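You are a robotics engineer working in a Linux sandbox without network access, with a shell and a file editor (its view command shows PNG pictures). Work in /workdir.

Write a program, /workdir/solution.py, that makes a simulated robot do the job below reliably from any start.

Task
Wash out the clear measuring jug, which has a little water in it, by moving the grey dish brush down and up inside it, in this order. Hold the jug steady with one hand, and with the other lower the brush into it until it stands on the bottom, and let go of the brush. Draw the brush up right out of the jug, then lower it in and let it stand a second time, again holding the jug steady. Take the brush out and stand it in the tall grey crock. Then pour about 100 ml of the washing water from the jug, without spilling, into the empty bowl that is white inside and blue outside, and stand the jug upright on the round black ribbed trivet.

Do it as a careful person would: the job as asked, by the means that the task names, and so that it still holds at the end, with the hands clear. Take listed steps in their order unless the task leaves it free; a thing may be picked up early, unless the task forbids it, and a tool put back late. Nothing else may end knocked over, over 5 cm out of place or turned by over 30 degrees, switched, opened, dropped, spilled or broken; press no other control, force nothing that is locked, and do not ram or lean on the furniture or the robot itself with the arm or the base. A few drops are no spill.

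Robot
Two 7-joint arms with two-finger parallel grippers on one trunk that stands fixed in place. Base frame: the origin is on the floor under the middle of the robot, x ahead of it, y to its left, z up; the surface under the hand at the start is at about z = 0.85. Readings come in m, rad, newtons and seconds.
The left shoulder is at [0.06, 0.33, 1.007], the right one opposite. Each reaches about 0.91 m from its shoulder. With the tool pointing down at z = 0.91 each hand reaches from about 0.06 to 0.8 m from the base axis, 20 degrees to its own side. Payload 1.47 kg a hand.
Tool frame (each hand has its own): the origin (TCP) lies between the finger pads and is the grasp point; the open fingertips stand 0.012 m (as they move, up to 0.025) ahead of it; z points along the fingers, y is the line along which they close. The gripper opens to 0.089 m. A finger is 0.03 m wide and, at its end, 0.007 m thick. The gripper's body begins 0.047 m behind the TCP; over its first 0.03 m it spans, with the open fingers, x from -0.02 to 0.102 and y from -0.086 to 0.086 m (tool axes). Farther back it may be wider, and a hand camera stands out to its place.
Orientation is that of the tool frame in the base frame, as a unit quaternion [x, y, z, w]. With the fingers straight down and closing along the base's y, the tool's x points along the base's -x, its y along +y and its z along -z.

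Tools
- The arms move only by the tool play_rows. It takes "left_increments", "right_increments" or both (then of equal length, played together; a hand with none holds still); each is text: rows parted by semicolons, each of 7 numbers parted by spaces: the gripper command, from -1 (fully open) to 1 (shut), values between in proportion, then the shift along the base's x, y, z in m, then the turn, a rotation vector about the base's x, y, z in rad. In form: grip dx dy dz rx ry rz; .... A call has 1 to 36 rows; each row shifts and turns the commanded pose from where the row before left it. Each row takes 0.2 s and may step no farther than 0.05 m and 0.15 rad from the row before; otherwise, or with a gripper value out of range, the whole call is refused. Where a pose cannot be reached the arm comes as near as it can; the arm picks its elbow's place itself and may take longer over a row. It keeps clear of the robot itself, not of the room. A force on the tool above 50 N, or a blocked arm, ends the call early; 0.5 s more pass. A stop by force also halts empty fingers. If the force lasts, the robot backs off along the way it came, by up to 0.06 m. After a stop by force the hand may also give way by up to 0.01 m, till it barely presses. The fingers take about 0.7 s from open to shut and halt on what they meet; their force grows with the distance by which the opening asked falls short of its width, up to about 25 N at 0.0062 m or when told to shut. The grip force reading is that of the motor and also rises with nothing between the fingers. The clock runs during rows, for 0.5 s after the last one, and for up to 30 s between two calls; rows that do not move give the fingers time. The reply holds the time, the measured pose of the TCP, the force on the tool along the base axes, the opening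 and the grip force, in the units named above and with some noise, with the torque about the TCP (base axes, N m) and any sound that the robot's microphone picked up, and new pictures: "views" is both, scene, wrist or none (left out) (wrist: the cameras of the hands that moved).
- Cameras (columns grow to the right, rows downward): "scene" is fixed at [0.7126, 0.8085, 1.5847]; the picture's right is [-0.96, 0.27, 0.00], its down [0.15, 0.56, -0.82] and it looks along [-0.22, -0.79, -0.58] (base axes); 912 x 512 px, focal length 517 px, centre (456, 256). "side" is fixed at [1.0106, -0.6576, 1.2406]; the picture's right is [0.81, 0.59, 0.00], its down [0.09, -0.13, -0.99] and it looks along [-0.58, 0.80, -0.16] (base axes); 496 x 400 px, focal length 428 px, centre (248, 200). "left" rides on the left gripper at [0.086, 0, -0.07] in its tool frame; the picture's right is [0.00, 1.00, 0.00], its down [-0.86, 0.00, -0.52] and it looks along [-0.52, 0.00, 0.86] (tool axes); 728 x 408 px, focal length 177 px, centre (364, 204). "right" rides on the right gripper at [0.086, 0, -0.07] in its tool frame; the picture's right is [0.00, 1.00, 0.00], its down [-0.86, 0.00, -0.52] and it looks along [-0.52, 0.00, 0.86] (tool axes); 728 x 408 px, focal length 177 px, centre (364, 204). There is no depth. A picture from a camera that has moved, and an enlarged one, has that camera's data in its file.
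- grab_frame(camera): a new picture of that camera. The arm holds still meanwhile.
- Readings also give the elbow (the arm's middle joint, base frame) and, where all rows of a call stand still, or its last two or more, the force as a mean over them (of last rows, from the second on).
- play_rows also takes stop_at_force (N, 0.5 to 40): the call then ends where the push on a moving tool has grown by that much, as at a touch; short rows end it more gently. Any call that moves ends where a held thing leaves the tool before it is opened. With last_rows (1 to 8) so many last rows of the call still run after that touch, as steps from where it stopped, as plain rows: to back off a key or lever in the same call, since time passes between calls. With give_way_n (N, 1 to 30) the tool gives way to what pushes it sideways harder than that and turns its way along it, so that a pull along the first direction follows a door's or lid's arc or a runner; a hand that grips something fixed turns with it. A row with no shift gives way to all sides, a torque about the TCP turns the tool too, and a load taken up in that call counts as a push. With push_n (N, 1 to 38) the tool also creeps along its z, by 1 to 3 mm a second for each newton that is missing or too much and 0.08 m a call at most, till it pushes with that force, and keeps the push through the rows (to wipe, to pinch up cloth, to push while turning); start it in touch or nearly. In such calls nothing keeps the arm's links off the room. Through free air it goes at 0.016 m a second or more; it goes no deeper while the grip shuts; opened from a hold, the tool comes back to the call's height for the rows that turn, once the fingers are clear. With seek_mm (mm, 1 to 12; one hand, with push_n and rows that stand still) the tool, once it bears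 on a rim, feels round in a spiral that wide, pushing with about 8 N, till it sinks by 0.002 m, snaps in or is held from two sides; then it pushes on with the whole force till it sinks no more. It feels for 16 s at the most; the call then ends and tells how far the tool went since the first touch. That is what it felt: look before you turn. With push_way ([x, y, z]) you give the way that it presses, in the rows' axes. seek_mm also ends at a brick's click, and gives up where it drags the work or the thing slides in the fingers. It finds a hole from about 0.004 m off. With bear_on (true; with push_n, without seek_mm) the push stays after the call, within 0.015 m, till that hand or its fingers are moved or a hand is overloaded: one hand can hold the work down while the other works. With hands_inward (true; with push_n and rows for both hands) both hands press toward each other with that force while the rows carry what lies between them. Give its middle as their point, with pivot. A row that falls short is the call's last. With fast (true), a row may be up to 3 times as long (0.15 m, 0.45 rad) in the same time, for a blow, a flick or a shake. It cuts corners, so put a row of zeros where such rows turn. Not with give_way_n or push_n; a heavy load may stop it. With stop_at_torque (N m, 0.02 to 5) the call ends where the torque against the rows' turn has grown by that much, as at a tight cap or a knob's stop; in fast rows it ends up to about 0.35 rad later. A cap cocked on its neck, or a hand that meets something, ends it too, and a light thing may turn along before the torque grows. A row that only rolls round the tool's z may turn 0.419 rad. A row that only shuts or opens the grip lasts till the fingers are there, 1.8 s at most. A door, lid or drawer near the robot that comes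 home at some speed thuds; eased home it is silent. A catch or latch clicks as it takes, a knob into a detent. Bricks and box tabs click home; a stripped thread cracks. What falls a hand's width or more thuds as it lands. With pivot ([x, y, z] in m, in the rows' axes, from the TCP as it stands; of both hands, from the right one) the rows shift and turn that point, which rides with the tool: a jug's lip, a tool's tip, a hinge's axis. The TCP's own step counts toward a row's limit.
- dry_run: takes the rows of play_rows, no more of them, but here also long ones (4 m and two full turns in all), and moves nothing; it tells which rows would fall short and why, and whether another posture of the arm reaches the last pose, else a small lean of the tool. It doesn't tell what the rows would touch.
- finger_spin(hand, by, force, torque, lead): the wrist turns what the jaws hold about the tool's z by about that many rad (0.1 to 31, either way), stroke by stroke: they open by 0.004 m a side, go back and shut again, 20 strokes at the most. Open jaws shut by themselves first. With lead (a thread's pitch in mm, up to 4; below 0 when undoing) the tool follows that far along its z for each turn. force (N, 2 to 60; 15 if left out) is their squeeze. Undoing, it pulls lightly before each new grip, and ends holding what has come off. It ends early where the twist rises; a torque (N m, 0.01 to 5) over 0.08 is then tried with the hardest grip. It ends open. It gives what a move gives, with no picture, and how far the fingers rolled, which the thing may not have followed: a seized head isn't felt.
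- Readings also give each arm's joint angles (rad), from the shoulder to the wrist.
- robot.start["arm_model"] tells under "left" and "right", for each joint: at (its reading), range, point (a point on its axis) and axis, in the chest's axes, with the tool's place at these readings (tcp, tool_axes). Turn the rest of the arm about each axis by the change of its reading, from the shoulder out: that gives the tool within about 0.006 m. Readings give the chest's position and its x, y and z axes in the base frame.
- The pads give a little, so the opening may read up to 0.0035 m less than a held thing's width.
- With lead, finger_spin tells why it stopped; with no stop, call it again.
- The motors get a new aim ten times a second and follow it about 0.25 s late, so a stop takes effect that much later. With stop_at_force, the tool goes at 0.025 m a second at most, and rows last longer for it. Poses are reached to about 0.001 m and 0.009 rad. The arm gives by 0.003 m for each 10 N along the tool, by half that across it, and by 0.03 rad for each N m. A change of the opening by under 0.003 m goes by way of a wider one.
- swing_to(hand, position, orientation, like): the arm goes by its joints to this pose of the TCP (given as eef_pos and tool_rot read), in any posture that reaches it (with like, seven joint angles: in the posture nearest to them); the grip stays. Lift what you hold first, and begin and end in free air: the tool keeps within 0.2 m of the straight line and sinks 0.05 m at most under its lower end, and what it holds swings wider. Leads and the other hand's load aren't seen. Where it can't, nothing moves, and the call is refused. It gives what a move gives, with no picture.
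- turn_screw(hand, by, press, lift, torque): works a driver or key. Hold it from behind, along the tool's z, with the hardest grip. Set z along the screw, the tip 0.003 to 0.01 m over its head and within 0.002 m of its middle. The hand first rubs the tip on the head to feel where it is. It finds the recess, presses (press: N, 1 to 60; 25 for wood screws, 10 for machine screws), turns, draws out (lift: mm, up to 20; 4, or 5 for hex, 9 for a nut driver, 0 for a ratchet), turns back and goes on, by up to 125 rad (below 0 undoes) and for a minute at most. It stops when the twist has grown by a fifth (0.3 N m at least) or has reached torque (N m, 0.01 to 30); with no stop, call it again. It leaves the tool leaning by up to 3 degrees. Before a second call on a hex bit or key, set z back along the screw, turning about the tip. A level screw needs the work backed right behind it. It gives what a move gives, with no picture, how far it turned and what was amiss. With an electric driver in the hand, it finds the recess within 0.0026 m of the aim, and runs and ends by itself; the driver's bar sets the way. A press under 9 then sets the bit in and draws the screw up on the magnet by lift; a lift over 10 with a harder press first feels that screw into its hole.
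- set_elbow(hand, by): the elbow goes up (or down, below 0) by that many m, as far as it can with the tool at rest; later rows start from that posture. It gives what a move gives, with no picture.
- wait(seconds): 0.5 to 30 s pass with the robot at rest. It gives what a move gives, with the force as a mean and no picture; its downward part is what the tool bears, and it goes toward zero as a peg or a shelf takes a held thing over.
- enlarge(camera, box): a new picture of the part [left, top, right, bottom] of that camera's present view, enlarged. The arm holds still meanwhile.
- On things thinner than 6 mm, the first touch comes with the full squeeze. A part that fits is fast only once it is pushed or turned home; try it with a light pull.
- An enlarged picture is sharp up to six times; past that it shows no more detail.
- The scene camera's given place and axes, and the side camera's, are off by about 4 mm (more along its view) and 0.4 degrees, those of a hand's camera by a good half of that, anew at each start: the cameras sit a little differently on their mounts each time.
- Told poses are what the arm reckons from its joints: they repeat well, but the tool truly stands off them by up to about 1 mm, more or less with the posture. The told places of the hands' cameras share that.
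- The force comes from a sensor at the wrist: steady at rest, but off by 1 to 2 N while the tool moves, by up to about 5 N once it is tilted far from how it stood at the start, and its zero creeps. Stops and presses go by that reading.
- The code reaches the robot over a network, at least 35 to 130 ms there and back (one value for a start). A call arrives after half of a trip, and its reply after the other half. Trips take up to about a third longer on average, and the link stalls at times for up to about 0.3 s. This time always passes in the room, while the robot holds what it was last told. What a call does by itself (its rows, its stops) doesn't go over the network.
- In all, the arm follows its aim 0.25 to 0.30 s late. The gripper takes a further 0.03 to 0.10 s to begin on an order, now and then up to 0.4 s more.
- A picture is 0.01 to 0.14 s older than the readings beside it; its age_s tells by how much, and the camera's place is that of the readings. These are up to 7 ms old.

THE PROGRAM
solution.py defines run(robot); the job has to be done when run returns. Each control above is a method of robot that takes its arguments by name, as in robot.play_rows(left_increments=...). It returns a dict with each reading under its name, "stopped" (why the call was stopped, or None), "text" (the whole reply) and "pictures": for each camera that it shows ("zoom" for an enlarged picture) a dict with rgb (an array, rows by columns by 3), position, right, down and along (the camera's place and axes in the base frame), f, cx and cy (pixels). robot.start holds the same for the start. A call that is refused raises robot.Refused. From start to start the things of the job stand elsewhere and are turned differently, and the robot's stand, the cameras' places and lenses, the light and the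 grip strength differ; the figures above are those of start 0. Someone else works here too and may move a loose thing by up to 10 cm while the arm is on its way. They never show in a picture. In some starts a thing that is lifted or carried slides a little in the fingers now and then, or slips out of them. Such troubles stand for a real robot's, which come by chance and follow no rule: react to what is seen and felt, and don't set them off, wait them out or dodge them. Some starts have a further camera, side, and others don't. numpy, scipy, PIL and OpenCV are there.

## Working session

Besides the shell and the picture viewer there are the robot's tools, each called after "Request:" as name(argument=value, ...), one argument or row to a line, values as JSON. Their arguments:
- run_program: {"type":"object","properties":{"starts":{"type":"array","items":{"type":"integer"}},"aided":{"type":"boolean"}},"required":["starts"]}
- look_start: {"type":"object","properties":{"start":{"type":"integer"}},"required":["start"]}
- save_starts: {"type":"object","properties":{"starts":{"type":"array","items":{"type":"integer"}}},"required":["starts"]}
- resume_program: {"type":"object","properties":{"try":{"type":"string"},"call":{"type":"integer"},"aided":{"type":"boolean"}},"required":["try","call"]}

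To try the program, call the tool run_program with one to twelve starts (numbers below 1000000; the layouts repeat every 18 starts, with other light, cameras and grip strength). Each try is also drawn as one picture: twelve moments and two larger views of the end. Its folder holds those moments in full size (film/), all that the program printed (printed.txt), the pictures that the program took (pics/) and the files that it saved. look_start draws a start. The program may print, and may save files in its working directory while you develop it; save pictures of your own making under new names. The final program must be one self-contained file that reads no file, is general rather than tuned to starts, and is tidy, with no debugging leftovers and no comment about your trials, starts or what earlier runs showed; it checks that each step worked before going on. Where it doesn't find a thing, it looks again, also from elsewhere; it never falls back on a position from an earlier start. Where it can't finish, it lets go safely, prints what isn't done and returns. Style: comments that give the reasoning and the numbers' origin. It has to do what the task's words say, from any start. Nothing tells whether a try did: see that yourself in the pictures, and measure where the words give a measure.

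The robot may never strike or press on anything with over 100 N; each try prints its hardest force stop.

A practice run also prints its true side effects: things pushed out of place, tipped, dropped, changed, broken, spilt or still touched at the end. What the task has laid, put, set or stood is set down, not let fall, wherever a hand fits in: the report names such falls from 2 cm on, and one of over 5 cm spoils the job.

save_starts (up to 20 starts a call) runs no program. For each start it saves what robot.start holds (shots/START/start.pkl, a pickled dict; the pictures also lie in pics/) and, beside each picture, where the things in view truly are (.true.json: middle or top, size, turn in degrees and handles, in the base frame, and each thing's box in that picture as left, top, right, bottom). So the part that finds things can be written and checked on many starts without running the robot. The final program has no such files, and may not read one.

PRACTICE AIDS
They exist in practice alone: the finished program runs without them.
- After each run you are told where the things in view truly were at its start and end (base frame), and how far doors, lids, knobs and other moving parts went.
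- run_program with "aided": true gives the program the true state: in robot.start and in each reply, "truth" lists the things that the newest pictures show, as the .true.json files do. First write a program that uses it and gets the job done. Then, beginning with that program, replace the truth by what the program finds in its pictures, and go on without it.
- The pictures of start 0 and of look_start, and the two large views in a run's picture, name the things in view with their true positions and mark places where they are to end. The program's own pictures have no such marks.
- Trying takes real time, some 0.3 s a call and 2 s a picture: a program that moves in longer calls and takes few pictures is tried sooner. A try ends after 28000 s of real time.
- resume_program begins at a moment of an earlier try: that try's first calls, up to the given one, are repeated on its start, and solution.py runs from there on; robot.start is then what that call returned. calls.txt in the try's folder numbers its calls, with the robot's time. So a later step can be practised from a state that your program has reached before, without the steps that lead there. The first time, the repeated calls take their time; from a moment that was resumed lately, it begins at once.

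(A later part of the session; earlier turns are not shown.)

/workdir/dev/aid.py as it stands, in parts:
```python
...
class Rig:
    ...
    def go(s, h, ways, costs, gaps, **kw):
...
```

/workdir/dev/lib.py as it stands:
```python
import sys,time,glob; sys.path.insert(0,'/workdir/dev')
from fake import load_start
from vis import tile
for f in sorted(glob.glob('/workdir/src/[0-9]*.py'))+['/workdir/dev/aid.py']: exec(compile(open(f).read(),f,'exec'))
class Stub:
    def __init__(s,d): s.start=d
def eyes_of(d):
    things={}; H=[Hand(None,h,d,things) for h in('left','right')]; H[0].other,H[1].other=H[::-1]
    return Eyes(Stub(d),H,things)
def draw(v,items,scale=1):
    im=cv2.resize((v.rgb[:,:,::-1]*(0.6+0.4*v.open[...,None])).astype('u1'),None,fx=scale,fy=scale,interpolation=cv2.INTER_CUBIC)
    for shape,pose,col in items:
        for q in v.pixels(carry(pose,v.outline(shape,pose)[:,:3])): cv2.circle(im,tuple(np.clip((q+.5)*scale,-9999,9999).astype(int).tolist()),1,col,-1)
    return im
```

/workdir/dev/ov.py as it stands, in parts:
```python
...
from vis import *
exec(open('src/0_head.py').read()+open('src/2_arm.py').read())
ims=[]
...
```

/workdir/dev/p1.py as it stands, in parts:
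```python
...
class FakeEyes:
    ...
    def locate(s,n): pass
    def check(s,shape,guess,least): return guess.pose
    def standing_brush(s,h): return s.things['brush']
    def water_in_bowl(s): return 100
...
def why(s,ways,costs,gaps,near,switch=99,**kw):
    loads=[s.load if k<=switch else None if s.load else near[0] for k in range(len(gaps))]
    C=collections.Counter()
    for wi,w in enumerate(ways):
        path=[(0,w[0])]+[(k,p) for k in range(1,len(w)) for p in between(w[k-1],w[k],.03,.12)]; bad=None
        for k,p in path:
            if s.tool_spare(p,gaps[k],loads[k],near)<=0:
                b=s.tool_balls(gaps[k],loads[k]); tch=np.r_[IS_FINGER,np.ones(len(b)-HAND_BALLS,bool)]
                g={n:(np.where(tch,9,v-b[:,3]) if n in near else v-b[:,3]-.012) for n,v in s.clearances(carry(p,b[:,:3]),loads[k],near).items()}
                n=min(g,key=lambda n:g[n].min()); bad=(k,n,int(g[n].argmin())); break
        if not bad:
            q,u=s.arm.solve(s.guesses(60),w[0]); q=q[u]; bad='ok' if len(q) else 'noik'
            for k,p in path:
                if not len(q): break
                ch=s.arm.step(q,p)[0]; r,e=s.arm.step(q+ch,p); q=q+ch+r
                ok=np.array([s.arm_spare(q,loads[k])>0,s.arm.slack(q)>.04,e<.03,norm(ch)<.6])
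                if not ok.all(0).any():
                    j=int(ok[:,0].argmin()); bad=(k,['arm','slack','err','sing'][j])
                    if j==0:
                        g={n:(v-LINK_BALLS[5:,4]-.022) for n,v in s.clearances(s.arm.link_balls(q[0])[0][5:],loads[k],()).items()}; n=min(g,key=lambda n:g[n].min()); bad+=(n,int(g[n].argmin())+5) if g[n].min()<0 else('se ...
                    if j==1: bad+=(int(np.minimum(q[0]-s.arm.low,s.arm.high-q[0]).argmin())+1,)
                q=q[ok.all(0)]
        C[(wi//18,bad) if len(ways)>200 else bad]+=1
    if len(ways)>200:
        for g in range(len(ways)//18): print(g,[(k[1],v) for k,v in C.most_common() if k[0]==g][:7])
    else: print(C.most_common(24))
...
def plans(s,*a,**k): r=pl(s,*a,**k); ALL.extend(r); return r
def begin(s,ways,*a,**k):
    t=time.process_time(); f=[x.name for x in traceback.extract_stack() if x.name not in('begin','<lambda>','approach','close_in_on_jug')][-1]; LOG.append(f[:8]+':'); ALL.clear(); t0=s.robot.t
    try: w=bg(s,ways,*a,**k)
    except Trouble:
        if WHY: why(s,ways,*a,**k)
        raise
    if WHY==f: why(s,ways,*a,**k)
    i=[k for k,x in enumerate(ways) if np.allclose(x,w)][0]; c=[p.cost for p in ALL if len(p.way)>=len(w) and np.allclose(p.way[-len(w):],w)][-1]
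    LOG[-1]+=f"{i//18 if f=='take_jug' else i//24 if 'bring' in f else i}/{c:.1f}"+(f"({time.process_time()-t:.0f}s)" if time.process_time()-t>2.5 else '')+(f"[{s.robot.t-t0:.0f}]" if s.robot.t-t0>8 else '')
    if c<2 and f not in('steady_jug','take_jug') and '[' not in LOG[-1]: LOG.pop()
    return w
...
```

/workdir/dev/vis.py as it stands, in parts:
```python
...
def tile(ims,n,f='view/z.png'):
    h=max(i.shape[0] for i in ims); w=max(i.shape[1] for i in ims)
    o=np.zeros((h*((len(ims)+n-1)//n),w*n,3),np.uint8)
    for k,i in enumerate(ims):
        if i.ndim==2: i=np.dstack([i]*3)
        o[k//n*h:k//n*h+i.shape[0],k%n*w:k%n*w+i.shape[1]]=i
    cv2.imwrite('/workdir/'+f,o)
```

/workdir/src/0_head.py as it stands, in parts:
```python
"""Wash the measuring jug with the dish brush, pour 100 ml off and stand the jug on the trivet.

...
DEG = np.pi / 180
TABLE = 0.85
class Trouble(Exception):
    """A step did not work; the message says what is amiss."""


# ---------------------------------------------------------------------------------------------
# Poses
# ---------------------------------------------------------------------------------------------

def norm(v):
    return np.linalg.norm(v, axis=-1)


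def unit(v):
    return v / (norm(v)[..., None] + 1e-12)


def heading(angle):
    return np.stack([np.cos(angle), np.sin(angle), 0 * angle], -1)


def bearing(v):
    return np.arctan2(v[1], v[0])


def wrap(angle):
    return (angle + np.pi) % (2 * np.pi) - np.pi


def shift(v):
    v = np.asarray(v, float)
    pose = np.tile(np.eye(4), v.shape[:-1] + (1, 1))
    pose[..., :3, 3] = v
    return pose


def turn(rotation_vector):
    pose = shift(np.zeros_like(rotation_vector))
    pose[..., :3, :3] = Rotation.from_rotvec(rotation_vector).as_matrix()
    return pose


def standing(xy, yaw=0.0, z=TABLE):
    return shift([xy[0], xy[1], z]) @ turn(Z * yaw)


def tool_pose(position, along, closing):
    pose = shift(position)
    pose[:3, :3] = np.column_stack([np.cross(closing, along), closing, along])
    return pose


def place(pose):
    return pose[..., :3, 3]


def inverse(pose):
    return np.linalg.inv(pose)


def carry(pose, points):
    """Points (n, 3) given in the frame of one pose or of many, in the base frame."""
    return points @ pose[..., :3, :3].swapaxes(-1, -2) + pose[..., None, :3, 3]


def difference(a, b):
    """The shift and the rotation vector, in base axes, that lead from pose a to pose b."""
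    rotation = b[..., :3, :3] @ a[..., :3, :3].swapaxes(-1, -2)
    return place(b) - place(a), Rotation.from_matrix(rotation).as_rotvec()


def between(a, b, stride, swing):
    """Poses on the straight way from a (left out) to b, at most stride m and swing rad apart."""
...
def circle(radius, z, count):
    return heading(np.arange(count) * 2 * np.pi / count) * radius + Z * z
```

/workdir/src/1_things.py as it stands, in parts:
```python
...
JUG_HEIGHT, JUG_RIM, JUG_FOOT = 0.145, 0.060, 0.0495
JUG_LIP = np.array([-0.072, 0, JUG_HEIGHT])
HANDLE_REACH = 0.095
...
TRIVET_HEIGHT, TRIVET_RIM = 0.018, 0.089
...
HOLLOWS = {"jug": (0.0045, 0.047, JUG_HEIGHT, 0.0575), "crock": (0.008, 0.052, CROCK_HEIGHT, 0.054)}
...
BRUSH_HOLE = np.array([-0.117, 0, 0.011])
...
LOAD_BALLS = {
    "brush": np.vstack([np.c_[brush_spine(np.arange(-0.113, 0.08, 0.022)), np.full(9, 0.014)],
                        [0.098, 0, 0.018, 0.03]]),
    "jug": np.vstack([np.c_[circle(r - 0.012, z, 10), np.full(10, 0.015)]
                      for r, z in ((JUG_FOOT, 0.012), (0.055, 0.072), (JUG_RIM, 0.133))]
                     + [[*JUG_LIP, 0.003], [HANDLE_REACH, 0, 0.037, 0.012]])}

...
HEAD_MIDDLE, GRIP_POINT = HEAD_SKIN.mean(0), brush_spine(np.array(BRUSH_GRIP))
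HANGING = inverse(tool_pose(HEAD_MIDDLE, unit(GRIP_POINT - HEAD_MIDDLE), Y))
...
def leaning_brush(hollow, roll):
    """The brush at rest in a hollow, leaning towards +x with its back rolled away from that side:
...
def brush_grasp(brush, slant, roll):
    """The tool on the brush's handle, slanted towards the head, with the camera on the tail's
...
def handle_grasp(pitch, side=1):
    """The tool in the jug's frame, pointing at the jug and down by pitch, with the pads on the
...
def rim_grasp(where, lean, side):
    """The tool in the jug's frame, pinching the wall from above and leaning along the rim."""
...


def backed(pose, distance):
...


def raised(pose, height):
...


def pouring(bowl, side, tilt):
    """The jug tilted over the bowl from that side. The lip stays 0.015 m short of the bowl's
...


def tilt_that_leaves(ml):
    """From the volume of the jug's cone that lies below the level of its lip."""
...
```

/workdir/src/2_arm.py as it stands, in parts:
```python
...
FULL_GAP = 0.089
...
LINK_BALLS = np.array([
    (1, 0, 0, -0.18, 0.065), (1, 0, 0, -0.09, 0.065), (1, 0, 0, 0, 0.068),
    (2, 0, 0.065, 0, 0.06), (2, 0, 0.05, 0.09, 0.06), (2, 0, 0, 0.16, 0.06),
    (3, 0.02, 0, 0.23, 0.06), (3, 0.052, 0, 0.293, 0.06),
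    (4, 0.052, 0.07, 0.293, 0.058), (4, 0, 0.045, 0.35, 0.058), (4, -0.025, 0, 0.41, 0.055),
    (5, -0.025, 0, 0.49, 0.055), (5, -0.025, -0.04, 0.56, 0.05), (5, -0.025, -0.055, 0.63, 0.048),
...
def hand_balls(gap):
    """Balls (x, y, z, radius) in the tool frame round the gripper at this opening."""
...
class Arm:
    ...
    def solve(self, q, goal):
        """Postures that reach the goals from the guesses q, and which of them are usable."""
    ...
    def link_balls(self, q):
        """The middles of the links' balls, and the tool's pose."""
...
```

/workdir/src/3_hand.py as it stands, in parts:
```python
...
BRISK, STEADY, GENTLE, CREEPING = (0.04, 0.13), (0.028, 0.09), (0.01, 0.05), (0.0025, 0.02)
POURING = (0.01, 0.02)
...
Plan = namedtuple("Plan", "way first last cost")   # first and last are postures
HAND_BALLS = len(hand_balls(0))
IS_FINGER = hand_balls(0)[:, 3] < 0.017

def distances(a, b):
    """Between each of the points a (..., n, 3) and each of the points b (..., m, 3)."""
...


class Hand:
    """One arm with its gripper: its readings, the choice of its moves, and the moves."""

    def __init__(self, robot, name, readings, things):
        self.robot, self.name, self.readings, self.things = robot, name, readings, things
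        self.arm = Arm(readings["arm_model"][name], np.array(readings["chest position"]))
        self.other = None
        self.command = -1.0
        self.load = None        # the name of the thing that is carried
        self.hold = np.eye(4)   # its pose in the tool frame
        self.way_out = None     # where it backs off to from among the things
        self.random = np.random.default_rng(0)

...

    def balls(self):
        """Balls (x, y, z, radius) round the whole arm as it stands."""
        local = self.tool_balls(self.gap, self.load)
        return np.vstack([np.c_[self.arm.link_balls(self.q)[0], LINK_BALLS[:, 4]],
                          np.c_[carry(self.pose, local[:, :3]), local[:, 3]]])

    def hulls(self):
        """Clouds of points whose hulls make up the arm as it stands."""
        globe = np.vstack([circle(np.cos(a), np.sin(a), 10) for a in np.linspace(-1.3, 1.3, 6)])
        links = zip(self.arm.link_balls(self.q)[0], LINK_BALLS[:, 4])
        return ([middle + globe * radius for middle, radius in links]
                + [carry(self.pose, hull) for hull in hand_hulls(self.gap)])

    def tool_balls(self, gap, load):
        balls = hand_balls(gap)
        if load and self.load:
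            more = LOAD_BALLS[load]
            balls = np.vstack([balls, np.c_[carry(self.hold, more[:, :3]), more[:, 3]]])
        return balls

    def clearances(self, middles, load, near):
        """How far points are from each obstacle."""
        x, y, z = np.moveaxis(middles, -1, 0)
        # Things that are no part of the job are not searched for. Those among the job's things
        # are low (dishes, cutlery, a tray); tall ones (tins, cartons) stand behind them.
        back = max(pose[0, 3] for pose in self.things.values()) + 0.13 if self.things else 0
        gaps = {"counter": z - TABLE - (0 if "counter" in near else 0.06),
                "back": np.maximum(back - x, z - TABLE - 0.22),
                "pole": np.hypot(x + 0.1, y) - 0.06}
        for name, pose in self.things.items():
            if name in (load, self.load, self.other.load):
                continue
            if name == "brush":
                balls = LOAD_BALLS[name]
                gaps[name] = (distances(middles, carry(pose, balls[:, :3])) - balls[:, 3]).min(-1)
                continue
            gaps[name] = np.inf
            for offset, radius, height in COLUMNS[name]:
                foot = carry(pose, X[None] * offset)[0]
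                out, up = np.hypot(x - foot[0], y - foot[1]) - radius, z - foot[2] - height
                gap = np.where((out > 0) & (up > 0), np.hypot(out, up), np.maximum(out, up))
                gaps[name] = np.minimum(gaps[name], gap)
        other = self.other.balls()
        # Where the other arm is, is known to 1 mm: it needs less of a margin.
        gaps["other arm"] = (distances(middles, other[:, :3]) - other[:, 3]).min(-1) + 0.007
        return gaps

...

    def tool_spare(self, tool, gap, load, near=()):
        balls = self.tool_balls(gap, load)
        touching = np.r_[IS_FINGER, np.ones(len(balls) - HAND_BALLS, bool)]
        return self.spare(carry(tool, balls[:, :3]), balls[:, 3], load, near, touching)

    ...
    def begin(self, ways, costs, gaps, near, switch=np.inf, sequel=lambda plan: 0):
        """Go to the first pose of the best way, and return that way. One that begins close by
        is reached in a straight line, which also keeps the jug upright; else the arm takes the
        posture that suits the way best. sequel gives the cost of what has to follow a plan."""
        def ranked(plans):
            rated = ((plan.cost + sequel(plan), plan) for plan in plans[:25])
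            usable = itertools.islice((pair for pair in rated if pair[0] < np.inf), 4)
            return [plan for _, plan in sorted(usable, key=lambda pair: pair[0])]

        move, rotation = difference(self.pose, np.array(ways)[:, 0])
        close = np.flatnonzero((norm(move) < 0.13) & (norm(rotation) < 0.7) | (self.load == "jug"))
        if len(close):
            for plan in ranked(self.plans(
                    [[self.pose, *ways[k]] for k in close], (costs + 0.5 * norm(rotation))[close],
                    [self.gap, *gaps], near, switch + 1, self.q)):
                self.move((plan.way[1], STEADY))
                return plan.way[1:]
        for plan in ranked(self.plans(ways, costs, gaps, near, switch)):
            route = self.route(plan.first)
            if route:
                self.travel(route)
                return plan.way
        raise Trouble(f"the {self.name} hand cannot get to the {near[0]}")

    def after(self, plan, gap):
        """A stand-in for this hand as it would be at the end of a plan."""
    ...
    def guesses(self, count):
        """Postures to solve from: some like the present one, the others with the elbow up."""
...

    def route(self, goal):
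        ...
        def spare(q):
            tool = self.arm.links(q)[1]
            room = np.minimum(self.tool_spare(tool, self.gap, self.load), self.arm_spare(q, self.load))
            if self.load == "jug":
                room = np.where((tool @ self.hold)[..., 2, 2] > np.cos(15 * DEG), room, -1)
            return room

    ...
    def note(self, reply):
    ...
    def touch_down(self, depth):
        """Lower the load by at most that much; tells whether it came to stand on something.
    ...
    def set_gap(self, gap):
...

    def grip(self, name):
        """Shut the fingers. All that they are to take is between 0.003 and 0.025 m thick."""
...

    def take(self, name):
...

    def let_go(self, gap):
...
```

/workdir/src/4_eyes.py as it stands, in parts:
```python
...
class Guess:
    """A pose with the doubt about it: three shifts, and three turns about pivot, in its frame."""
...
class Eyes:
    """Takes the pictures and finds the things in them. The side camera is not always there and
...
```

```bash
cd /workdir; python3 - <<'E'
p='src/3_hand.py'; s=open(p).read()
a=s.index('    def balls(self)'); b=s.index('    def hulls')
s=s[:a]+'''    def balls(self):
        """The middles and radii of the balls round the whole arm as it stands."""
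        middles, radii = tool_balls(self.pose, self.gap, self.load, self.hold)
        return np.vstack([self.arm.link_balls(self.q)[0], middles]), np.r_[LINK_BALLS[:, 4], radii]

'''+s[b:]
a=s.index('    def tool_balls'); b=s.index('    def clearances')
s=s[:a]+s[b:]
s=s.replace('''class Hand:
''','''def tool_balls(tool, gap, load, hold):
    """The middles and radii of the balls round the gripper and, if it has one, round its load."""
    own, more = hand_balls(gap), LOAD_BALLS.get(load, np.zeros((0, 4)))
    middles = np.concatenate([carry(tool, own[:, :3]), carry(tool @ hold, more[:, :3])], -2)
    return middles, np.r_[own[:, 3], more[:, 3]]


class Hand:
''')
s=s.replace('''        other = self.other.balls()
''','''        others, radii = self.other.balls()
''').replace("(distances(middles, other[:, :3]) - other[:, 3])","(distances(middles, others) - radii)")
a=s.index('    def tool_spare'); b=s.index('    def begin')
s=s[:a]+'''    def tool_spare(self, tool, gap, load, hold, near=()):
        middles, radii = tool_balls(tool, gap, load, hold)
        touching = np.r_[IS_FINGER, np.ones(len(radii) - len(IS_FINGER), bool)]
        return self.spare(middles, radii, load, near, touching)

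    def arm_spare(self, q, load, hold):
        """The same for the links, and for the wrist, hand and load towards their own arm."""
        middles, tool = self.arm.link_balls(q)
        radii = LINK_BALLS[:, 4]
        ends, sizes = tool_balls(tool, FULL_GAP, load, hold)
        ends = np.concatenate([middles[..., 13:, :], ends[..., sizes > 0.01, :]], -2)
        gaps = (distances(ends, middles[..., :12, :]) - radii[:12]
                - np.r_[radii[13:], sizes[sizes > 0.01]][:, None])
        own = np.minimum(gaps[..., :7].min((-1, -2)), 3 * gaps[..., 5:, 7:].min((-1, -2)))
        return np.minimum(own, self.spare(middles[..., 5:, :], radii[5:] + 0.01, load))

    def plans(self, ways, costs, gaps, near, switch=np.inf, start=None):
        """Those of the ways (lists of tool poses, joined by straight lines) that the arm can
        follow, each in its best posture, the best first. gaps gives the opening on the way to each
        pose. At the pose numbered switch the hand lets its load go, or takes up the first thing in
        near. start is the only posture to try."""
        ways, costs = np.array(ways), np.array(costs, float)
        holds, later = np.tile(self.hold, (len(ways), 1, 1)), None
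        if not self.load and switch < len(gaps):
            holds, later = inverse(ways[:, switch]) @ self.things[near[0]], near[0]
        loads = [self.load if k <= switch else later for k in range(len(gaps))]
        for k in range(start is not None, len(gaps)):
            clear = self.tool_spare(ways[:, k], gaps[k], loads[k], holds, near) > 0
            ways, costs, holds = ways[clear], costs[clear], holds[clear]
        if not len(ways):
            return []
        path = [(0, ways[:, 0])] if start is None else []
        for k in range(1, len(gaps)):
            path += [(k, poses) for poses in between(ways[:, k - 1], ways[:, k], 0.04, 0.16)]
        spare = np.min([self.tool_spare(poses, gaps[k], loads[k], holds, near)
                        for k, poses in path], 0)
        which = np.flatnonzero(spare > 0)
        if start is None:
            which = np.repeat(which, int(np.clip(2000 // max(len(which), 1), 5, 120)))
            q, usable = self.arm.solve(self.guesses(len(which)), ways[which, 0])
            q, which = q[usable], which[usable]
        else:
            q = np.tile(start, (len(which), 1))
        first, spare = q, spare[which]
        slack, effort = np.full(len(q), np.inf), np.zeros(len(q))
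        for k, poses in path:
            if not len(q):
                return []
            change = self.arm.step(q, poses[which])[0]
            rest, error = self.arm.step(q + change, poses[which])
            q = q + change + rest
            effort = effort + norm(change) ** 2
            slack = np.minimum(slack, self.arm.slack(q))
            spare = np.minimum(spare, self.arm_spare(q, loads[k], holds[which]))
            # A big change of the joints for one small step marks a singular posture.
            good = (spare > 0) & (slack > 0.04) & (error < 0.04) & (norm(change) < 0.75)
            q, first, which, spare, slack, effort = (
                a[good] for a in (q, first, which, spare, slack, effort))
        total = (costs[which] + 2 * np.exp(-spare / 0.015) + 2 * np.exp(-slack / 0.2)
                 + 0.25 * effort + 0.12 * norm(first - self.q))
        order = np.argsort(total)
        order = order[np.sort(np.unique(which[order], return_index=True)[1])]
        return [Plan(ways[which[k]], first[k], q[k], total[k]) for k in order]

'''+s[b:]
s=s.replace('''        close = np.flatnonzero((norm(move) < 0.13) & (norm(rotation) < 0.7) | (self.load == "jug"))
''','''        close = (norm(move) < 0.13) & (norm(rotation) < 0.7) & (costs < np.min(costs) + 2)
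        close = np.flatnonzero(close | (self.load == "jug"))
''')
s=s.replace("HAND_BALLS = len(hand_balls(0))\n","")
s=s.replace("room = np.minimum(self.tool_spare(tool, self.gap, self.load), self.arm_spare(q, self.load))","room = np.minimum(self.tool_spare(tool, self.gap, self.load, self.hold),\n                              self.arm_spare(q, self.load, self.hold))")
s=s.replace('raise Trouble(f"the {self.name} hand cannot get to','raise NoWay(f"the {self.name} hand cannot get to')
open(p,'w').write(s)
p='src/0_head.py'; s=open(p).read()
s=s.replace('''is amiss."""
''','''is amiss."""


class NoWay(Trouble):
    """None of the moves that were considered is within reach and clear of the things."""
''')
open(p,'w').write(s)
p='src/1_things.py'; s=open(p).read()
s=s.replace('''    "jug": np.vstack([np.c_[circle(r - 0.012, z, 10), np.full(10, 0.015)]
                      for r, z in ((JUG_FOOT, 0.012), (0.055, 0.072), (JUG_RIM, 0.133))]
                     + [[*JUG_LIP, 0.003], [HANDLE_REACH, 0, 0.037, 0.012]])}''','''    "jug": np.vstack([np.c_[circle(r - 0.012, z, 8), np.full(8, 0.016)]
                      for r, z in ((JUG_FOOT, 0.012), (JUG_RIM, 0.133))]
                     + [[0, 0, 0.07, 0.058], [*JUG_LIP, 0.003]]
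                     + [[HANDLE_REACH - 0.003, 0, z, 0.013] for z in (0.037, 0.122)])}''')
open(p,'w').write(s)
E
cat > src/5_job.py <<'E'
# ---------------------------------------------------------------------------------------------
# The job
# ---------------------------------------------------------------------------------------------

WANTED = 100   # ml
WATER = 120    # ml, from its level in the jug; it only sets the first tilt, the bowl is measured
# Openings that leave 0.012 to 0.018 m on each side of the part that is to be taken.
OPEN_FOR_BRUSH, OPEN_FOR_HANDLE, OPEN_FOR_RIM = 0.05, 0.058, 0.04
ON_BRUSH, ON_RIM = 0.024, 0.008
BACK_OFF = 0.07
TRIES = 5


def least_cost(plans):
    return plans[0].cost if plans else np.inf


class Job:
    """Each step starts from whatever state it finds, so that it can be taken up again."""

    def __init__(self, robot):
        self.robot, self.things = robot, {}
        readings = dict(robot.start)
        self.hands = left, right = [Hand(robot, name, readings, self.things)
                                    for name in ("left", "right")]
        left.other, right.other = right, left
        self.eyes = Eyes(robot, self.hands, self.things)
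        self.jug_hand, self.brush_hand = self.hands
        self.steadied = False
        self.poured = 0

    def wait(self, hand, seconds):
        hand.note(self.robot.wait(seconds=seconds))

    def survey(self):
        # The plainest things first: the place that one takes up is then ruled out for the next.
        self.eyes.survey([name for name in ("crock", "bowl", "trivet", "jug", "brush")
                          if name not in self.things])
        if self.things["trivet"][1, 3] < self.things["crock"][1, 3]:
            self.brush_hand, self.jug_hand = self.hands

    def has_moved(self, name, limit=0.012):
        before = self.things[name]
        self.eyes.locate(name)
        move, rotation = difference(before, self.things[name])
        return norm(move) > limit or norm(rotation) > 8 * DEG

    def approach(self, hand, name, begin):
        """Begin a way to a thing and look at it again from there, until it has stayed put.
        Returns the way, corrected by that last and closest look."""
        for _ in range(4):
            planned = self.things[name]
            way = begin()
            if not self.has_moved(name):
                way = self.things[name] @ inverse(planned) @ way
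                hand.way_out = way[0]
                return way
        raise Trouble(f"the {name} does not stay in one place")

    def back_off(self, hand):
        goal, hand.way_out = hand.way_out, None
        if goal is not None:
            hand.move((goal, STEADY))

    def park(self, hand, reach=0.3, width=0.3):
        """Take an empty hand up and out to its own side, looking down."""
        spots = itertools.product((reach, reach + 0.08), (width, width + 0.1), (0.38, 0.46))
        ways = [[tool_pose([x, hand.side * y, TABLE + z], -Z, Y)] for x, y, z in spots]
        hand.begin(ways, 0.1 * np.arange(len(ways)), [hand.gap], ["side"])

    def rearrange(self, hand, name, grasps, changes, gap):
        """Take a thing wherever the hand gets at it, and set it down so that it is handier. The
        grasps, and the changes of its pose with their costs, are given in the thing's frame."""
        def begin():
            ways, costs = [], []
            for grasp, (change, cost) in itertools.product(grasps, changes):
                old, new = self.things[name] @ grasp, self.things[name] @ change @ grasp
                ways.append([raised(old, BACK_OFF), old, raised(old, 0.045), raised(new, 0.045), new])
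                costs.append(cost)
            return hand.begin(ways, costs, [gap] * 5, [name, "counter"], switch=1)

        way = self.approach(hand, name, begin)
        hand.set_gap(gap)
        hand.move((way[0], STEADY), (way[1], GENTLE))
        hand.take(name)
        hand.move((way[2], GENTLE), (way[3], STEADY), (raised(way[4], 0.01), GENTLE))
        hand.touch_down(0.01)
        hand.way_out = raised(hand.pose, BACK_OFF)
        hand.let_go(gap)
        self.back_off(hand)

    # ----- The jug held steady

    def open_for_jug(self, grasp):
        on_rim = norm((place(grasp) - place(self.things["jug"]))[:2]) < JUG_RIM + 0.01
        return OPEN_FOR_RIM if on_rim else OPEN_FOR_HANDLE

    def way_to_jug(self, grasp):
        pose = self.things["jug"] @ grasp
        on_rim = self.open_for_jug(pose) == OPEN_FOR_RIM
        return [raised(pose, BACK_OFF) if on_rim else backed(pose, BACK_OFF), pose]

    def close_in_on_jug(self, begin):
        hand = self.jug_hand
        way = self.approach(hand, "jug", begin)
        hand.set_gap(self.open_for_jug(way[1]))
        hand.move((way[0], STEADY), (way[1], GENTLE))
        return way

    def steady_jug(self):
        """Hold the jug where it stands, in a way that leaves room for the brush: by the handle,
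        or by the rim if the handle points away or to the side that the brush comes from."""
        hand, other = self.jug_hand, self.brush_hand
        grasps, costs = zip(*(
            [(handle_grasp(pitch * DEG, side), 0.3 * (side < 0))
             for pitch in (20, 35, 50, 70) for side in (1, -1)]
            + [(rim_grasp(where * DEG, lean * DEG, side), 1)
               for where in (-135, -110, -85, -60, 60, 85, 110, 135)
               for lean in (-45, 45) for side in (1, -1)]))

        def dipping(plan):
            twin = copy(other)
            twin.other = hand.after(plan, self.open_for_jug(plan.way[-1]) - 0.035)
            return least_cost(twin.plans(*self.ways_into("jug", twin)))

        def begin():
            # The hand with the brush waits 0.25 m to its own side of the jug.
            lack = 0.25 - other.side * (other.pose[1, 3] - self.things["jug"][1, 3])
            if lack > 0.03:
                ways = [[shift([x, other.side * lack, z]) @ other.pose]
                        for z in (0, 0.07, 0.14) for x in (0, -0.05, 0.05)]
                other.begin(ways, 0.1 * np.arange(len(ways)), [other.gap], ["side"])
            ways = [self.way_to_jug(grasp) for grasp in grasps]
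            return hand.begin(ways, costs, [OPEN_FOR_RIM] * 2, ["jug"], sequel=dipping)

        self.eyes.locate("jug")
        self.close_in_on_jug(begin)
        hand.grip("jug")
        self.steadied = True

    def free_jug(self):
        self.steadied = False
        self.jug_hand.let_go(self.open_for_jug(self.jug_hand.pose))
        self.back_off(self.jug_hand)

    # ----- The brush

    def find_brush(self):
        """Tells which hollow the brush stands in; None if it lies on the counter."""
        head = carry(self.things["brush"], HEAD_MIDDLE[None])[0]
        for hollow in HOLLOWS:
            if norm((head - place(self.things[hollow]))[:2]) < JUG_RIM:
                pose = self.eyes.standing_brush(hollow)
                if pose is not None:
                    self.things["brush"] = pose
                    return hollow
        self.eyes.locate("brush")
        return None

    def take_brush(self):
        hand = self.brush_hand
        if hand.load:
            return
        hollow = self.find_brush()
        hand.set_gap(OPEN_FOR_BRUSH)
        way = self.reach_standing_brush(hollow) if hollow else self.reach_lying_brush()
        hand.move((way[1], STEADY), (way[2], GENTLE))
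        hand.take("brush")
        hand.way_out = way[-1]
        hand.move((way[3], GENTLE), *((pose, STEADY) for pose in way[4:]))
        hand.way_out = None

    def reach_lying_brush(self):
        hand = self.brush_hand
        # At 10 degrees the pads' edges lie along the rising handle, which gives the best hold.
        slants = np.array([10, 20, 0, 30])

        def options(brush):
            grasps = [brush_grasp(brush, slant * DEG, 0) for slant in slants]
            ways = [[raised(grasp, z) for z in (0.1, 0.03, 0, 0.02, 0.12)] for grasp in grasps]
            return (ways, abs(slants - 12) / 15, [OPEN_FOR_BRUSH] * 3 + [ON_BRUSH] * 2,
                    ["brush", "counter"], 2)

        def cost_after(change):
            twin = copy(hand)
            twin.things = {**self.things, "brush": self.things["brush"] @ change}
            return least_cost(twin.plans(*options(twin.things["brush"])))

        def begin():
            tail = carry(self.things["brush"], BRUSH_HOLE[None])[0]
            if hand.side * (tail[1] - hand.other.pose[1, 3]) < 0.3 and not self.steadied:
                self.park(hand.other, width=0.35 - hand.side * tail[1])
            return hand.begin(*options(self.things["brush"]))

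        try:
            return self.approach(hand, "brush", begin)
        except NoWay:
            # Its tail is too close to something for the hand's camera: draw it out of there.
            grasps = [tool_pose(X * x + Z * 0.029, -Z, Y * side)
                      for x in (-0.06, -0.02, 0.02) for side in (1, -1)]
            changes = [shift([x, y, 0]) for x, y in ((0.05, 0), (0.08, 0), (0.03, 0.06), (0.03, -0.06))]
            self.rearrange(hand, "brush", grasps, [(change, min(cost_after(change), 9) + 0.3 * k)
                                                   for k, change in enumerate(changes)], OPEN_FOR_BRUSH)
            return self.approach(hand, "brush", begin)

    def hanging(self, hollow, back, height, beside):
        """The brush upright with its lowest point at that height, and its back to that side. In
        the jug it gives way by up to 0.016 m to the knuckles of a hand that pinches the rim."""
        foot = place(self.things[hollow])[:2]
        away = foot - place(backed(beside.pose, 0.04))[:2]
        foot = foot + unit(away) * np.clip(0.095 - norm(away), 0, 0.016)
        return standing(foot, back, TABLE + height + 0.026) @ HANGING

    def reach_standing_brush(self, hollow):
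        hand, (floor, _, top, _) = self.brush_hand, HOLLOWS[hollow]
        for _ in range(3):
            brush, before = self.things["brush"], hand.pose
            # Where its back faces once the brush has been set upright by the shortest turn.
            frame = (brush @ inverse(HANGING))[:3, :3]
            back = np.arctan2(frame[1, 0] - frame[0, 1], frame[0, 0] + frame[1, 1])
            out = [raised(brush, 0.012), self.hanging(hollow, back, floor + 0.05, hand.other),
                   self.hanging(hollow, back, top + 0.06, hand.other)]
            ways, costs = [], []
            for slant, roll in itertools.product((10, 20, 30, 40), range(-180, 180, 30)):
                grasp = brush_grasp(brush, slant * DEG, roll * DEG)
                ways.append([backed(grasp, BACK_OFF), backed(grasp, 0.035), grasp,
                             *(pose @ inverse(brush) @ grasp for pose in out)])
                costs.append(abs(slant - 20) / 60 + abs(np.sin(2 * roll * DEG)) + abs(roll) / 180)
            way = hand.begin(ways, costs, [OPEN_FOR_BRUSH] * 3 + [ON_BRUSH] * 3,
                             ["brush", hollow, "counter"], switch=2)
            if norm(place(hand.pose) - place(before)) < 0.05:
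                break
            if self.find_brush() != hollow:
                raise Trouble(f"the brush is not in the {hollow}")
        hand.way_out = way[0]
        return way

    def check_load(self, shape, hand):
        """Measure how the load sits in the fingers: it turns most easily about their line."""
        if hand.load == "brush":
            guess = Guess(hand.pose @ hand.hold, [0.005, 0.002, 0.003, 0.08, 0.06, 0.02], GRIP_POINT)
        else:
            guess = Guess(hand.pose @ hand.hold, [0.004] * 3 + [0.04] * 3, place(inverse(hand.hold)))
        pose = self.eyes.check(shape, guess, LOOKS[hand.load].least)
        if pose is not None:
            self.things[hand.load], hand.hold = pose, inverse(hand.pose) @ pose

    def ways_into(self, hollow, hand):
        """The brush over the hollow, down inside, leaning against the rim, and the hand back off.
        With its bristles down (roll 180) the brush does not roll when it is let go."""
        floor, _, top, _ = HOLLOWS[hollow]
        ways, costs = [], []
        for roll, side in itertools.product((180, 150, 210, 90, 270), range(0, 360, 15)):
            rest = standing(place(self.things[hollow]), side * DEG) @ leaning_brush(hollow, roll * DEG)
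            poses = [self.hanging(hollow, (side + roll) * DEG, z, hand.other)
                     for z in (top + 0.06, floor + 0.05)]
            way = [pose @ inverse(hand.hold) for pose in (*poses, raised(rest, 0.01), rest)]
            ways.append(way + [backed(way[-1], BACK_OFF)])
            costs.append(abs(roll - 180) / 40)
        return ways, costs, [ON_BRUSH] * 4 + [OPEN_FOR_BRUSH], [hollow, "counter"], 3

    def bring_brush_over(self, hollow):
        return self.brush_hand.begin(*self.ways_into(hollow, self.brush_hand))

    def stand_brush(self, hollow):
        hand = self.brush_hand
        self.bring_brush_over(hollow)
        if hollow == "crock" and self.has_moved("crock"):
            self.bring_brush_over(hollow)
        self.check_load(brush_outline, hand)
        way = self.bring_brush_over(hollow)
        hand.way_out = way[0]
        hand.move((way[1], STEADY))
        if hollow == "crock" and self.has_moved("crock"):
            raise Trouble("the crock is not round the brush")
        hand.move((way[2], GENTLE))
        if not hand.touch_down(0.03):
            raise Trouble(f"the brush did not meet the bottom of the {hollow}")
        hand.way_out = backed(hand.pose, BACK_OFF)
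        hand.let_go(OPEN_FOR_BRUSH)
        self.back_off(hand)
        self.wait(hand, 1)
        if self.find_brush() != hollow:
            raise Trouble(f"the brush does not stand in the {hollow}")

    def wash(self):
        self.take_brush()
        if not self.steadied:
            self.steady_jug()
        self.stand_brush("jug")

    def put_brush_away(self):
        self.eyes.locate("crock")
        self.take_brush()
        self.stand_brush("crock")

    # ----- Pouring

    def ways_onto_trivet(self, grasp, short):
        """The trivet may be at the end of the arm's reach, which is less higher up: the jug comes
        down from the shoulder's side, and may stand that much short of the middle."""
        middle = place(self.things["trivet"])
        inward = heading(bearing(self.jug_hand.arm.shoulder - middle))
        ends = [standing(middle + short * inward, yaw, TABLE + TRIVET_HEIGHT) @ grasp
                for yaw in np.arange(0, 360, 15) * DEG]
        return [[shift(0.035 * inward) @ raised(end, 0.09), raised(end, 0.02), end] for end in ends]

    def pouring_ways(self, grasp):
        """For each side of the bowl: over it, tilted, upright again, and on to the trivet with
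        the wrist as near to the shoulder as it can be."""
        ends = np.array(self.ways_onto_trivet(grasp, 0.01))
        last = ends[norm(place(backed(ends[:, -1], 0.27)) - self.jug_hand.arm.shoulder).argmin()]
        return [[pouring(self.things["bowl"], side, tilt * DEG) @ grasp
                 for tilt in (0, 30, 60, 86, 60, 30, 0)] + list(last)
                for side in np.arange(0, 360, 20) * DEG]

    def take_jug(self):
        """Held by the handle, the jug's weight twists it between the pads with 0.27 N m, more
        than a weak grip may bear. Pinched by the wall beside the handle, it twists half as much
        even when it is tilted, so that grasp comes first."""
        hand = self.jug_hand
        grasps = [(rim_grasp(sign * 45 * DEG, sign * lean * DEG, side), abs(lean - 45) / 90)
                  for sign in (1, -1) for lean in (45, 20, -25) for side in (1, -1)]

        def begin():
            ways, costs = [], []
            for grasp, cost in grasps:
                first = self.way_to_jug(grasp)
                ways += [[*first, raised(first[1], 0.1), *way] for way in self.pouring_ways(grasp)]
                costs += [cost] * (len(ways) - len(costs))
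            return hand.begin(ways, costs, [OPEN_FOR_RIM] * 2 + [ON_RIM] * 11,
                              ["jug", "bowl", "trivet", "counter"], switch=1)

        self.eyes.locate("jug")
        try:
            way = self.close_in_on_jug(begin)
        except NoWay:
            self.turn_jug()
            # The handle gives 0.09 m more reach.
            grasps.append((handle_grasp(25 * DEG), 3))
            way = self.close_in_on_jug(begin)
        hand.take("jug")
        hand.move((raised(way[1], 0.02), GENTLE), (way[2], STEADY))
        hand.way_out = None

    def turn_jug(self):
        """Turn the jug on the spot, its handle as far towards the shoulder as can be done."""
        hand = self.jug_hand
        best = bearing(carry(inverse(self.things["jug"]), hand.arm.shoulder[None])[0])
        grasps = [rim_grasp(where * DEG, lean * DEG, side) for where in (-130, -90, -50, 50, 90, 130)
                  for lean in (-25, 0, 25) for side in (1, -1)]
        changes = [(turn(Z * angle), 1.5 * max(abs(wrap(angle - best)), 45 * DEG))
                   for angle in np.array([-120, -90, -60, -30, 30, 60, 90, 120]) * DEG]
        self.rearrange(hand, "jug", grasps, changes, OPEN_FOR_RIM)

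    def pour(self):
        hand = self.jug_hand
        if self.steadied:
            self.free_jug()
        if not hand.load:
            self.park(self.brush_hand)
            self.take_jug()
        shape = drained_jug_outline if self.poured else jug_outline
        for _ in range(3):
            ways = self.pouring_ways(inverse(hand.hold))
            hand.begin(ways, [0] * len(ways), [hand.gap] * 10, ["bowl", "trivet", "counter"])
            if not self.has_moved("bowl"):
                break
        self.check_load(shape, hand)
        side = bearing(self.things["jug"][:3, 0])

        def tilted(angle):
            return pouring(self.things["bowl"], side, angle) @ inverse(hand.hold)

        # The water reaches the lip at 73 degrees.
        hand.way_out = tilted(0)
        hand.move((tilted(30 * DEG), STEADY), (tilted(60 * DEG), STEADY))
        if self.has_moved("bowl", 0.025):
            raise Trouble("the bowl is not under the jug")
        self.check_load(drained_jug_outline, hand)
        # Two thirds go in first; what the bowl then holds tells how much further to tilt.
        expected = max(self.poured, 2 * WANTED / 3)
        tilt = tilt_that_leaves(WATER - expected)
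        for _ in range(5):
            hand.move((tilted(tilt), POURING))
            self.wait(hand, 2.5)
            self.poured = self.eyes.water_in_bowl() or expected
            if self.poured > 0.93 * WANTED:
                break
            tilt += tilt_that_leaves(WATER - WANTED) - tilt_that_leaves(WATER - self.poured)
            expected = WANTED
        hand.move(*((tilted(angle * DEG), STEADY) for angle in (60, 30, 0)))
        hand.way_out = None

    def put_jug_away(self):
        hand = self.jug_hand
        self.check_load(drained_jug_outline, hand)

        def begin():
            # The ribs reach 0.03 m further than the jug's foot.
            ways, costs = zip(*((way, 60 * short) for short in (0, 0.01, 0.025)
                                for way in self.ways_onto_trivet(inverse(hand.hold), short)))
            return hand.begin(ways, costs, [hand.gap] * 3, ["trivet", "counter"])

        way = self.approach(hand, "trivet", begin)
        hand.move((way[1], STEADY))
        if not hand.touch_down(0.032):
            raise Trouble("the jug did not meet the trivet")
        hand.way_out = self.way_to_jug(inverse(hand.hold))[0]
        self.free_jug()
        self.park(hand)

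    def recover(self, attempt):
        raise


def run(robot):
    job = Job(robot)
    steps = [(job.survey, "find the things"),
             (job.wash, "stand the brush in the jug"),
             (job.wash, "stand the brush in the jug a second time"),
             (job.put_brush_away, "stand the brush in the crock"),
             (job.pour, "pour 100 ml into the bowl"),
             (job.put_jug_away, "stand the jug on the trivet")]
    for step, _ in steps:
        step()
E
python3 - <<'E'
p='/workdir/src/3_hand.py'; s=open(p).read()
s=s.replace('''        self.other = None
''','''        self.side = np.sign(self.arm.shoulder[1])
        self.other = None
''',1)
open(p,'w').write(s)
p='/workdir/dev/p1.py'; s=open(p).read()
s=s.replace("        path=[(0,w[0])]","        hold=s.hold if s.load or switch>50 else inverse(w[switch])@s.things[near[0]]\n        path=[(0,w[0])]")
s=s.replace("s.tool_spare(p,gaps[k],loads[k],near)","s.tool_spare(p,gaps[k],loads[k],hold,near)").replace("b=s.tool_balls(gaps[k],loads[k])","b=np.c_[tool_balls(p,gaps[k],loads[k],hold)]").replace("HAND_BALLS","len(IS_FINGER)").replace("carry(p,b[:,:3]),loads","b[:,:3],loads").replace("s.arm_spare(q,loads[k])","s.arm_spare(q,loads[k],hold)")
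s=s.replace("('steady_jug','take_jug')","('steady_jug','take_jug','rearrange')")
open(p,'w').write(s)
E
cd dev; export OMP_NUM_THREADS=1; (python3 p1.py 0 9 > /tmp/a.txt 2>&1 & python3 p1.py 9 18 > /tmp/b.txt 2>&1; wait); cat /tmp/a.txt /tmp/b.txt
```

```text
0 yaw 22 95 ok t=116 cpu=4 steady_j:32/1.6 bring_br:2/2.5 bring_br:2/2.1 bring_br:2/2.1 bring_br:2/2.1 take_jug:11/1.9
1 yaw 82 -96 ok t=118 cpu=6 reach_ly:1/2.5 steady_j:0/0.4 steady_j:2/1.6 take_jug:9/0.7
2 yaw 179 -111 FAIL the left hand fell short of its goal t=119 cpu=6 reach_ly: rearrang:9/1.8 steady_j:0/0.1 steady_j:7/1.2 take_jug:8/1.0
3 yaw 89 -77 ok t=115 cpu=5 steady_j:0/0.2 steady_j:2/1.5 take_jug:9/0.8
4 yaw -165 155 ok t=110 cpu=6 steady_j:7/1.4 take_jug:6/0.9
5 yaw 90 -65 ok t=116 cpu=5 steady_j:0/0.4 steady_j:2/1.6 take_jug:9/0.8
6 yaw -8 82 ok t=115 cpu=4 steady_j:11/1.7 bring_br:2/2.3 take_jug:4/2.4 pour:5/2.0
7 yaw -44 92 ok t=122 cpu=5 steady_j:38/1.7 bring_br:1/2.5[11] take_jug:9/1.1
8 yaw 173 -94 ok t=111 cpu=6 steady_j:0/0.3 steady_j:7/1.2 take_jug:6/0.8
9 yaw 101 -78 ok t=115 cpu=6 steady_j:0/0.2 steady_j:2/1.6 take_jug:2/0.7
10 yaw 174 112 ok t=110 cpu=6 steady_j:7/1.2 take_jug:8/0.8
11 yaw -146 -177 ok t=110 cpu=5 steady_j:7/1.2 take_jug:6/0.9
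12 yaw -15 -80 FAIL the left hand fell short of its goal t=111 cpu=4 steady_j:0/0.3 steady_j:28/1.7 bring_br:2/2.4 bring_br:2/2.1 bring_br:2/2.1 bring_br:2/2.1 take_jug:5/2.9 pour:4/2.6
13 yaw 90 3 ok t=116 cpu=6 steady_j:6/0.8 steady_j:2/1.5 take_jug:7/1.1
14 yaw -114 118 ok t=116 cpu=6 steady_j:18/1.6 bring_br:2/2.5 bring_br:2/2.2 reach_st:30/2.4 bring_br:2/2.2 bring_br:2/2.2 reach_st:30/2.0 take_jug:6/1.1
15 yaw 88 -59 ok t=115 cpu=6 steady_j:0/0.5 steady_j:2/1.6 take_jug:9/0.9
16 yaw 2 78 ok t=116 cpu=4 steady_j:28/1.7 bring_br:2/2.6 bring_br:2/2.2 bring_br:2/2.3 bring_br:2/2.3 take_jug:5/2.2
17 yaw -22 -85 FAIL the left hand fell short of its goal t=106 cpu=5 steady_j:0/0.2 steady_j:36/1.6 bring_br:2/2.3 bring_br:2/2.1 bring_br:2/2.1 bring_br:2/2.1 take_jug:5/2.5 pour:2/2.2
```

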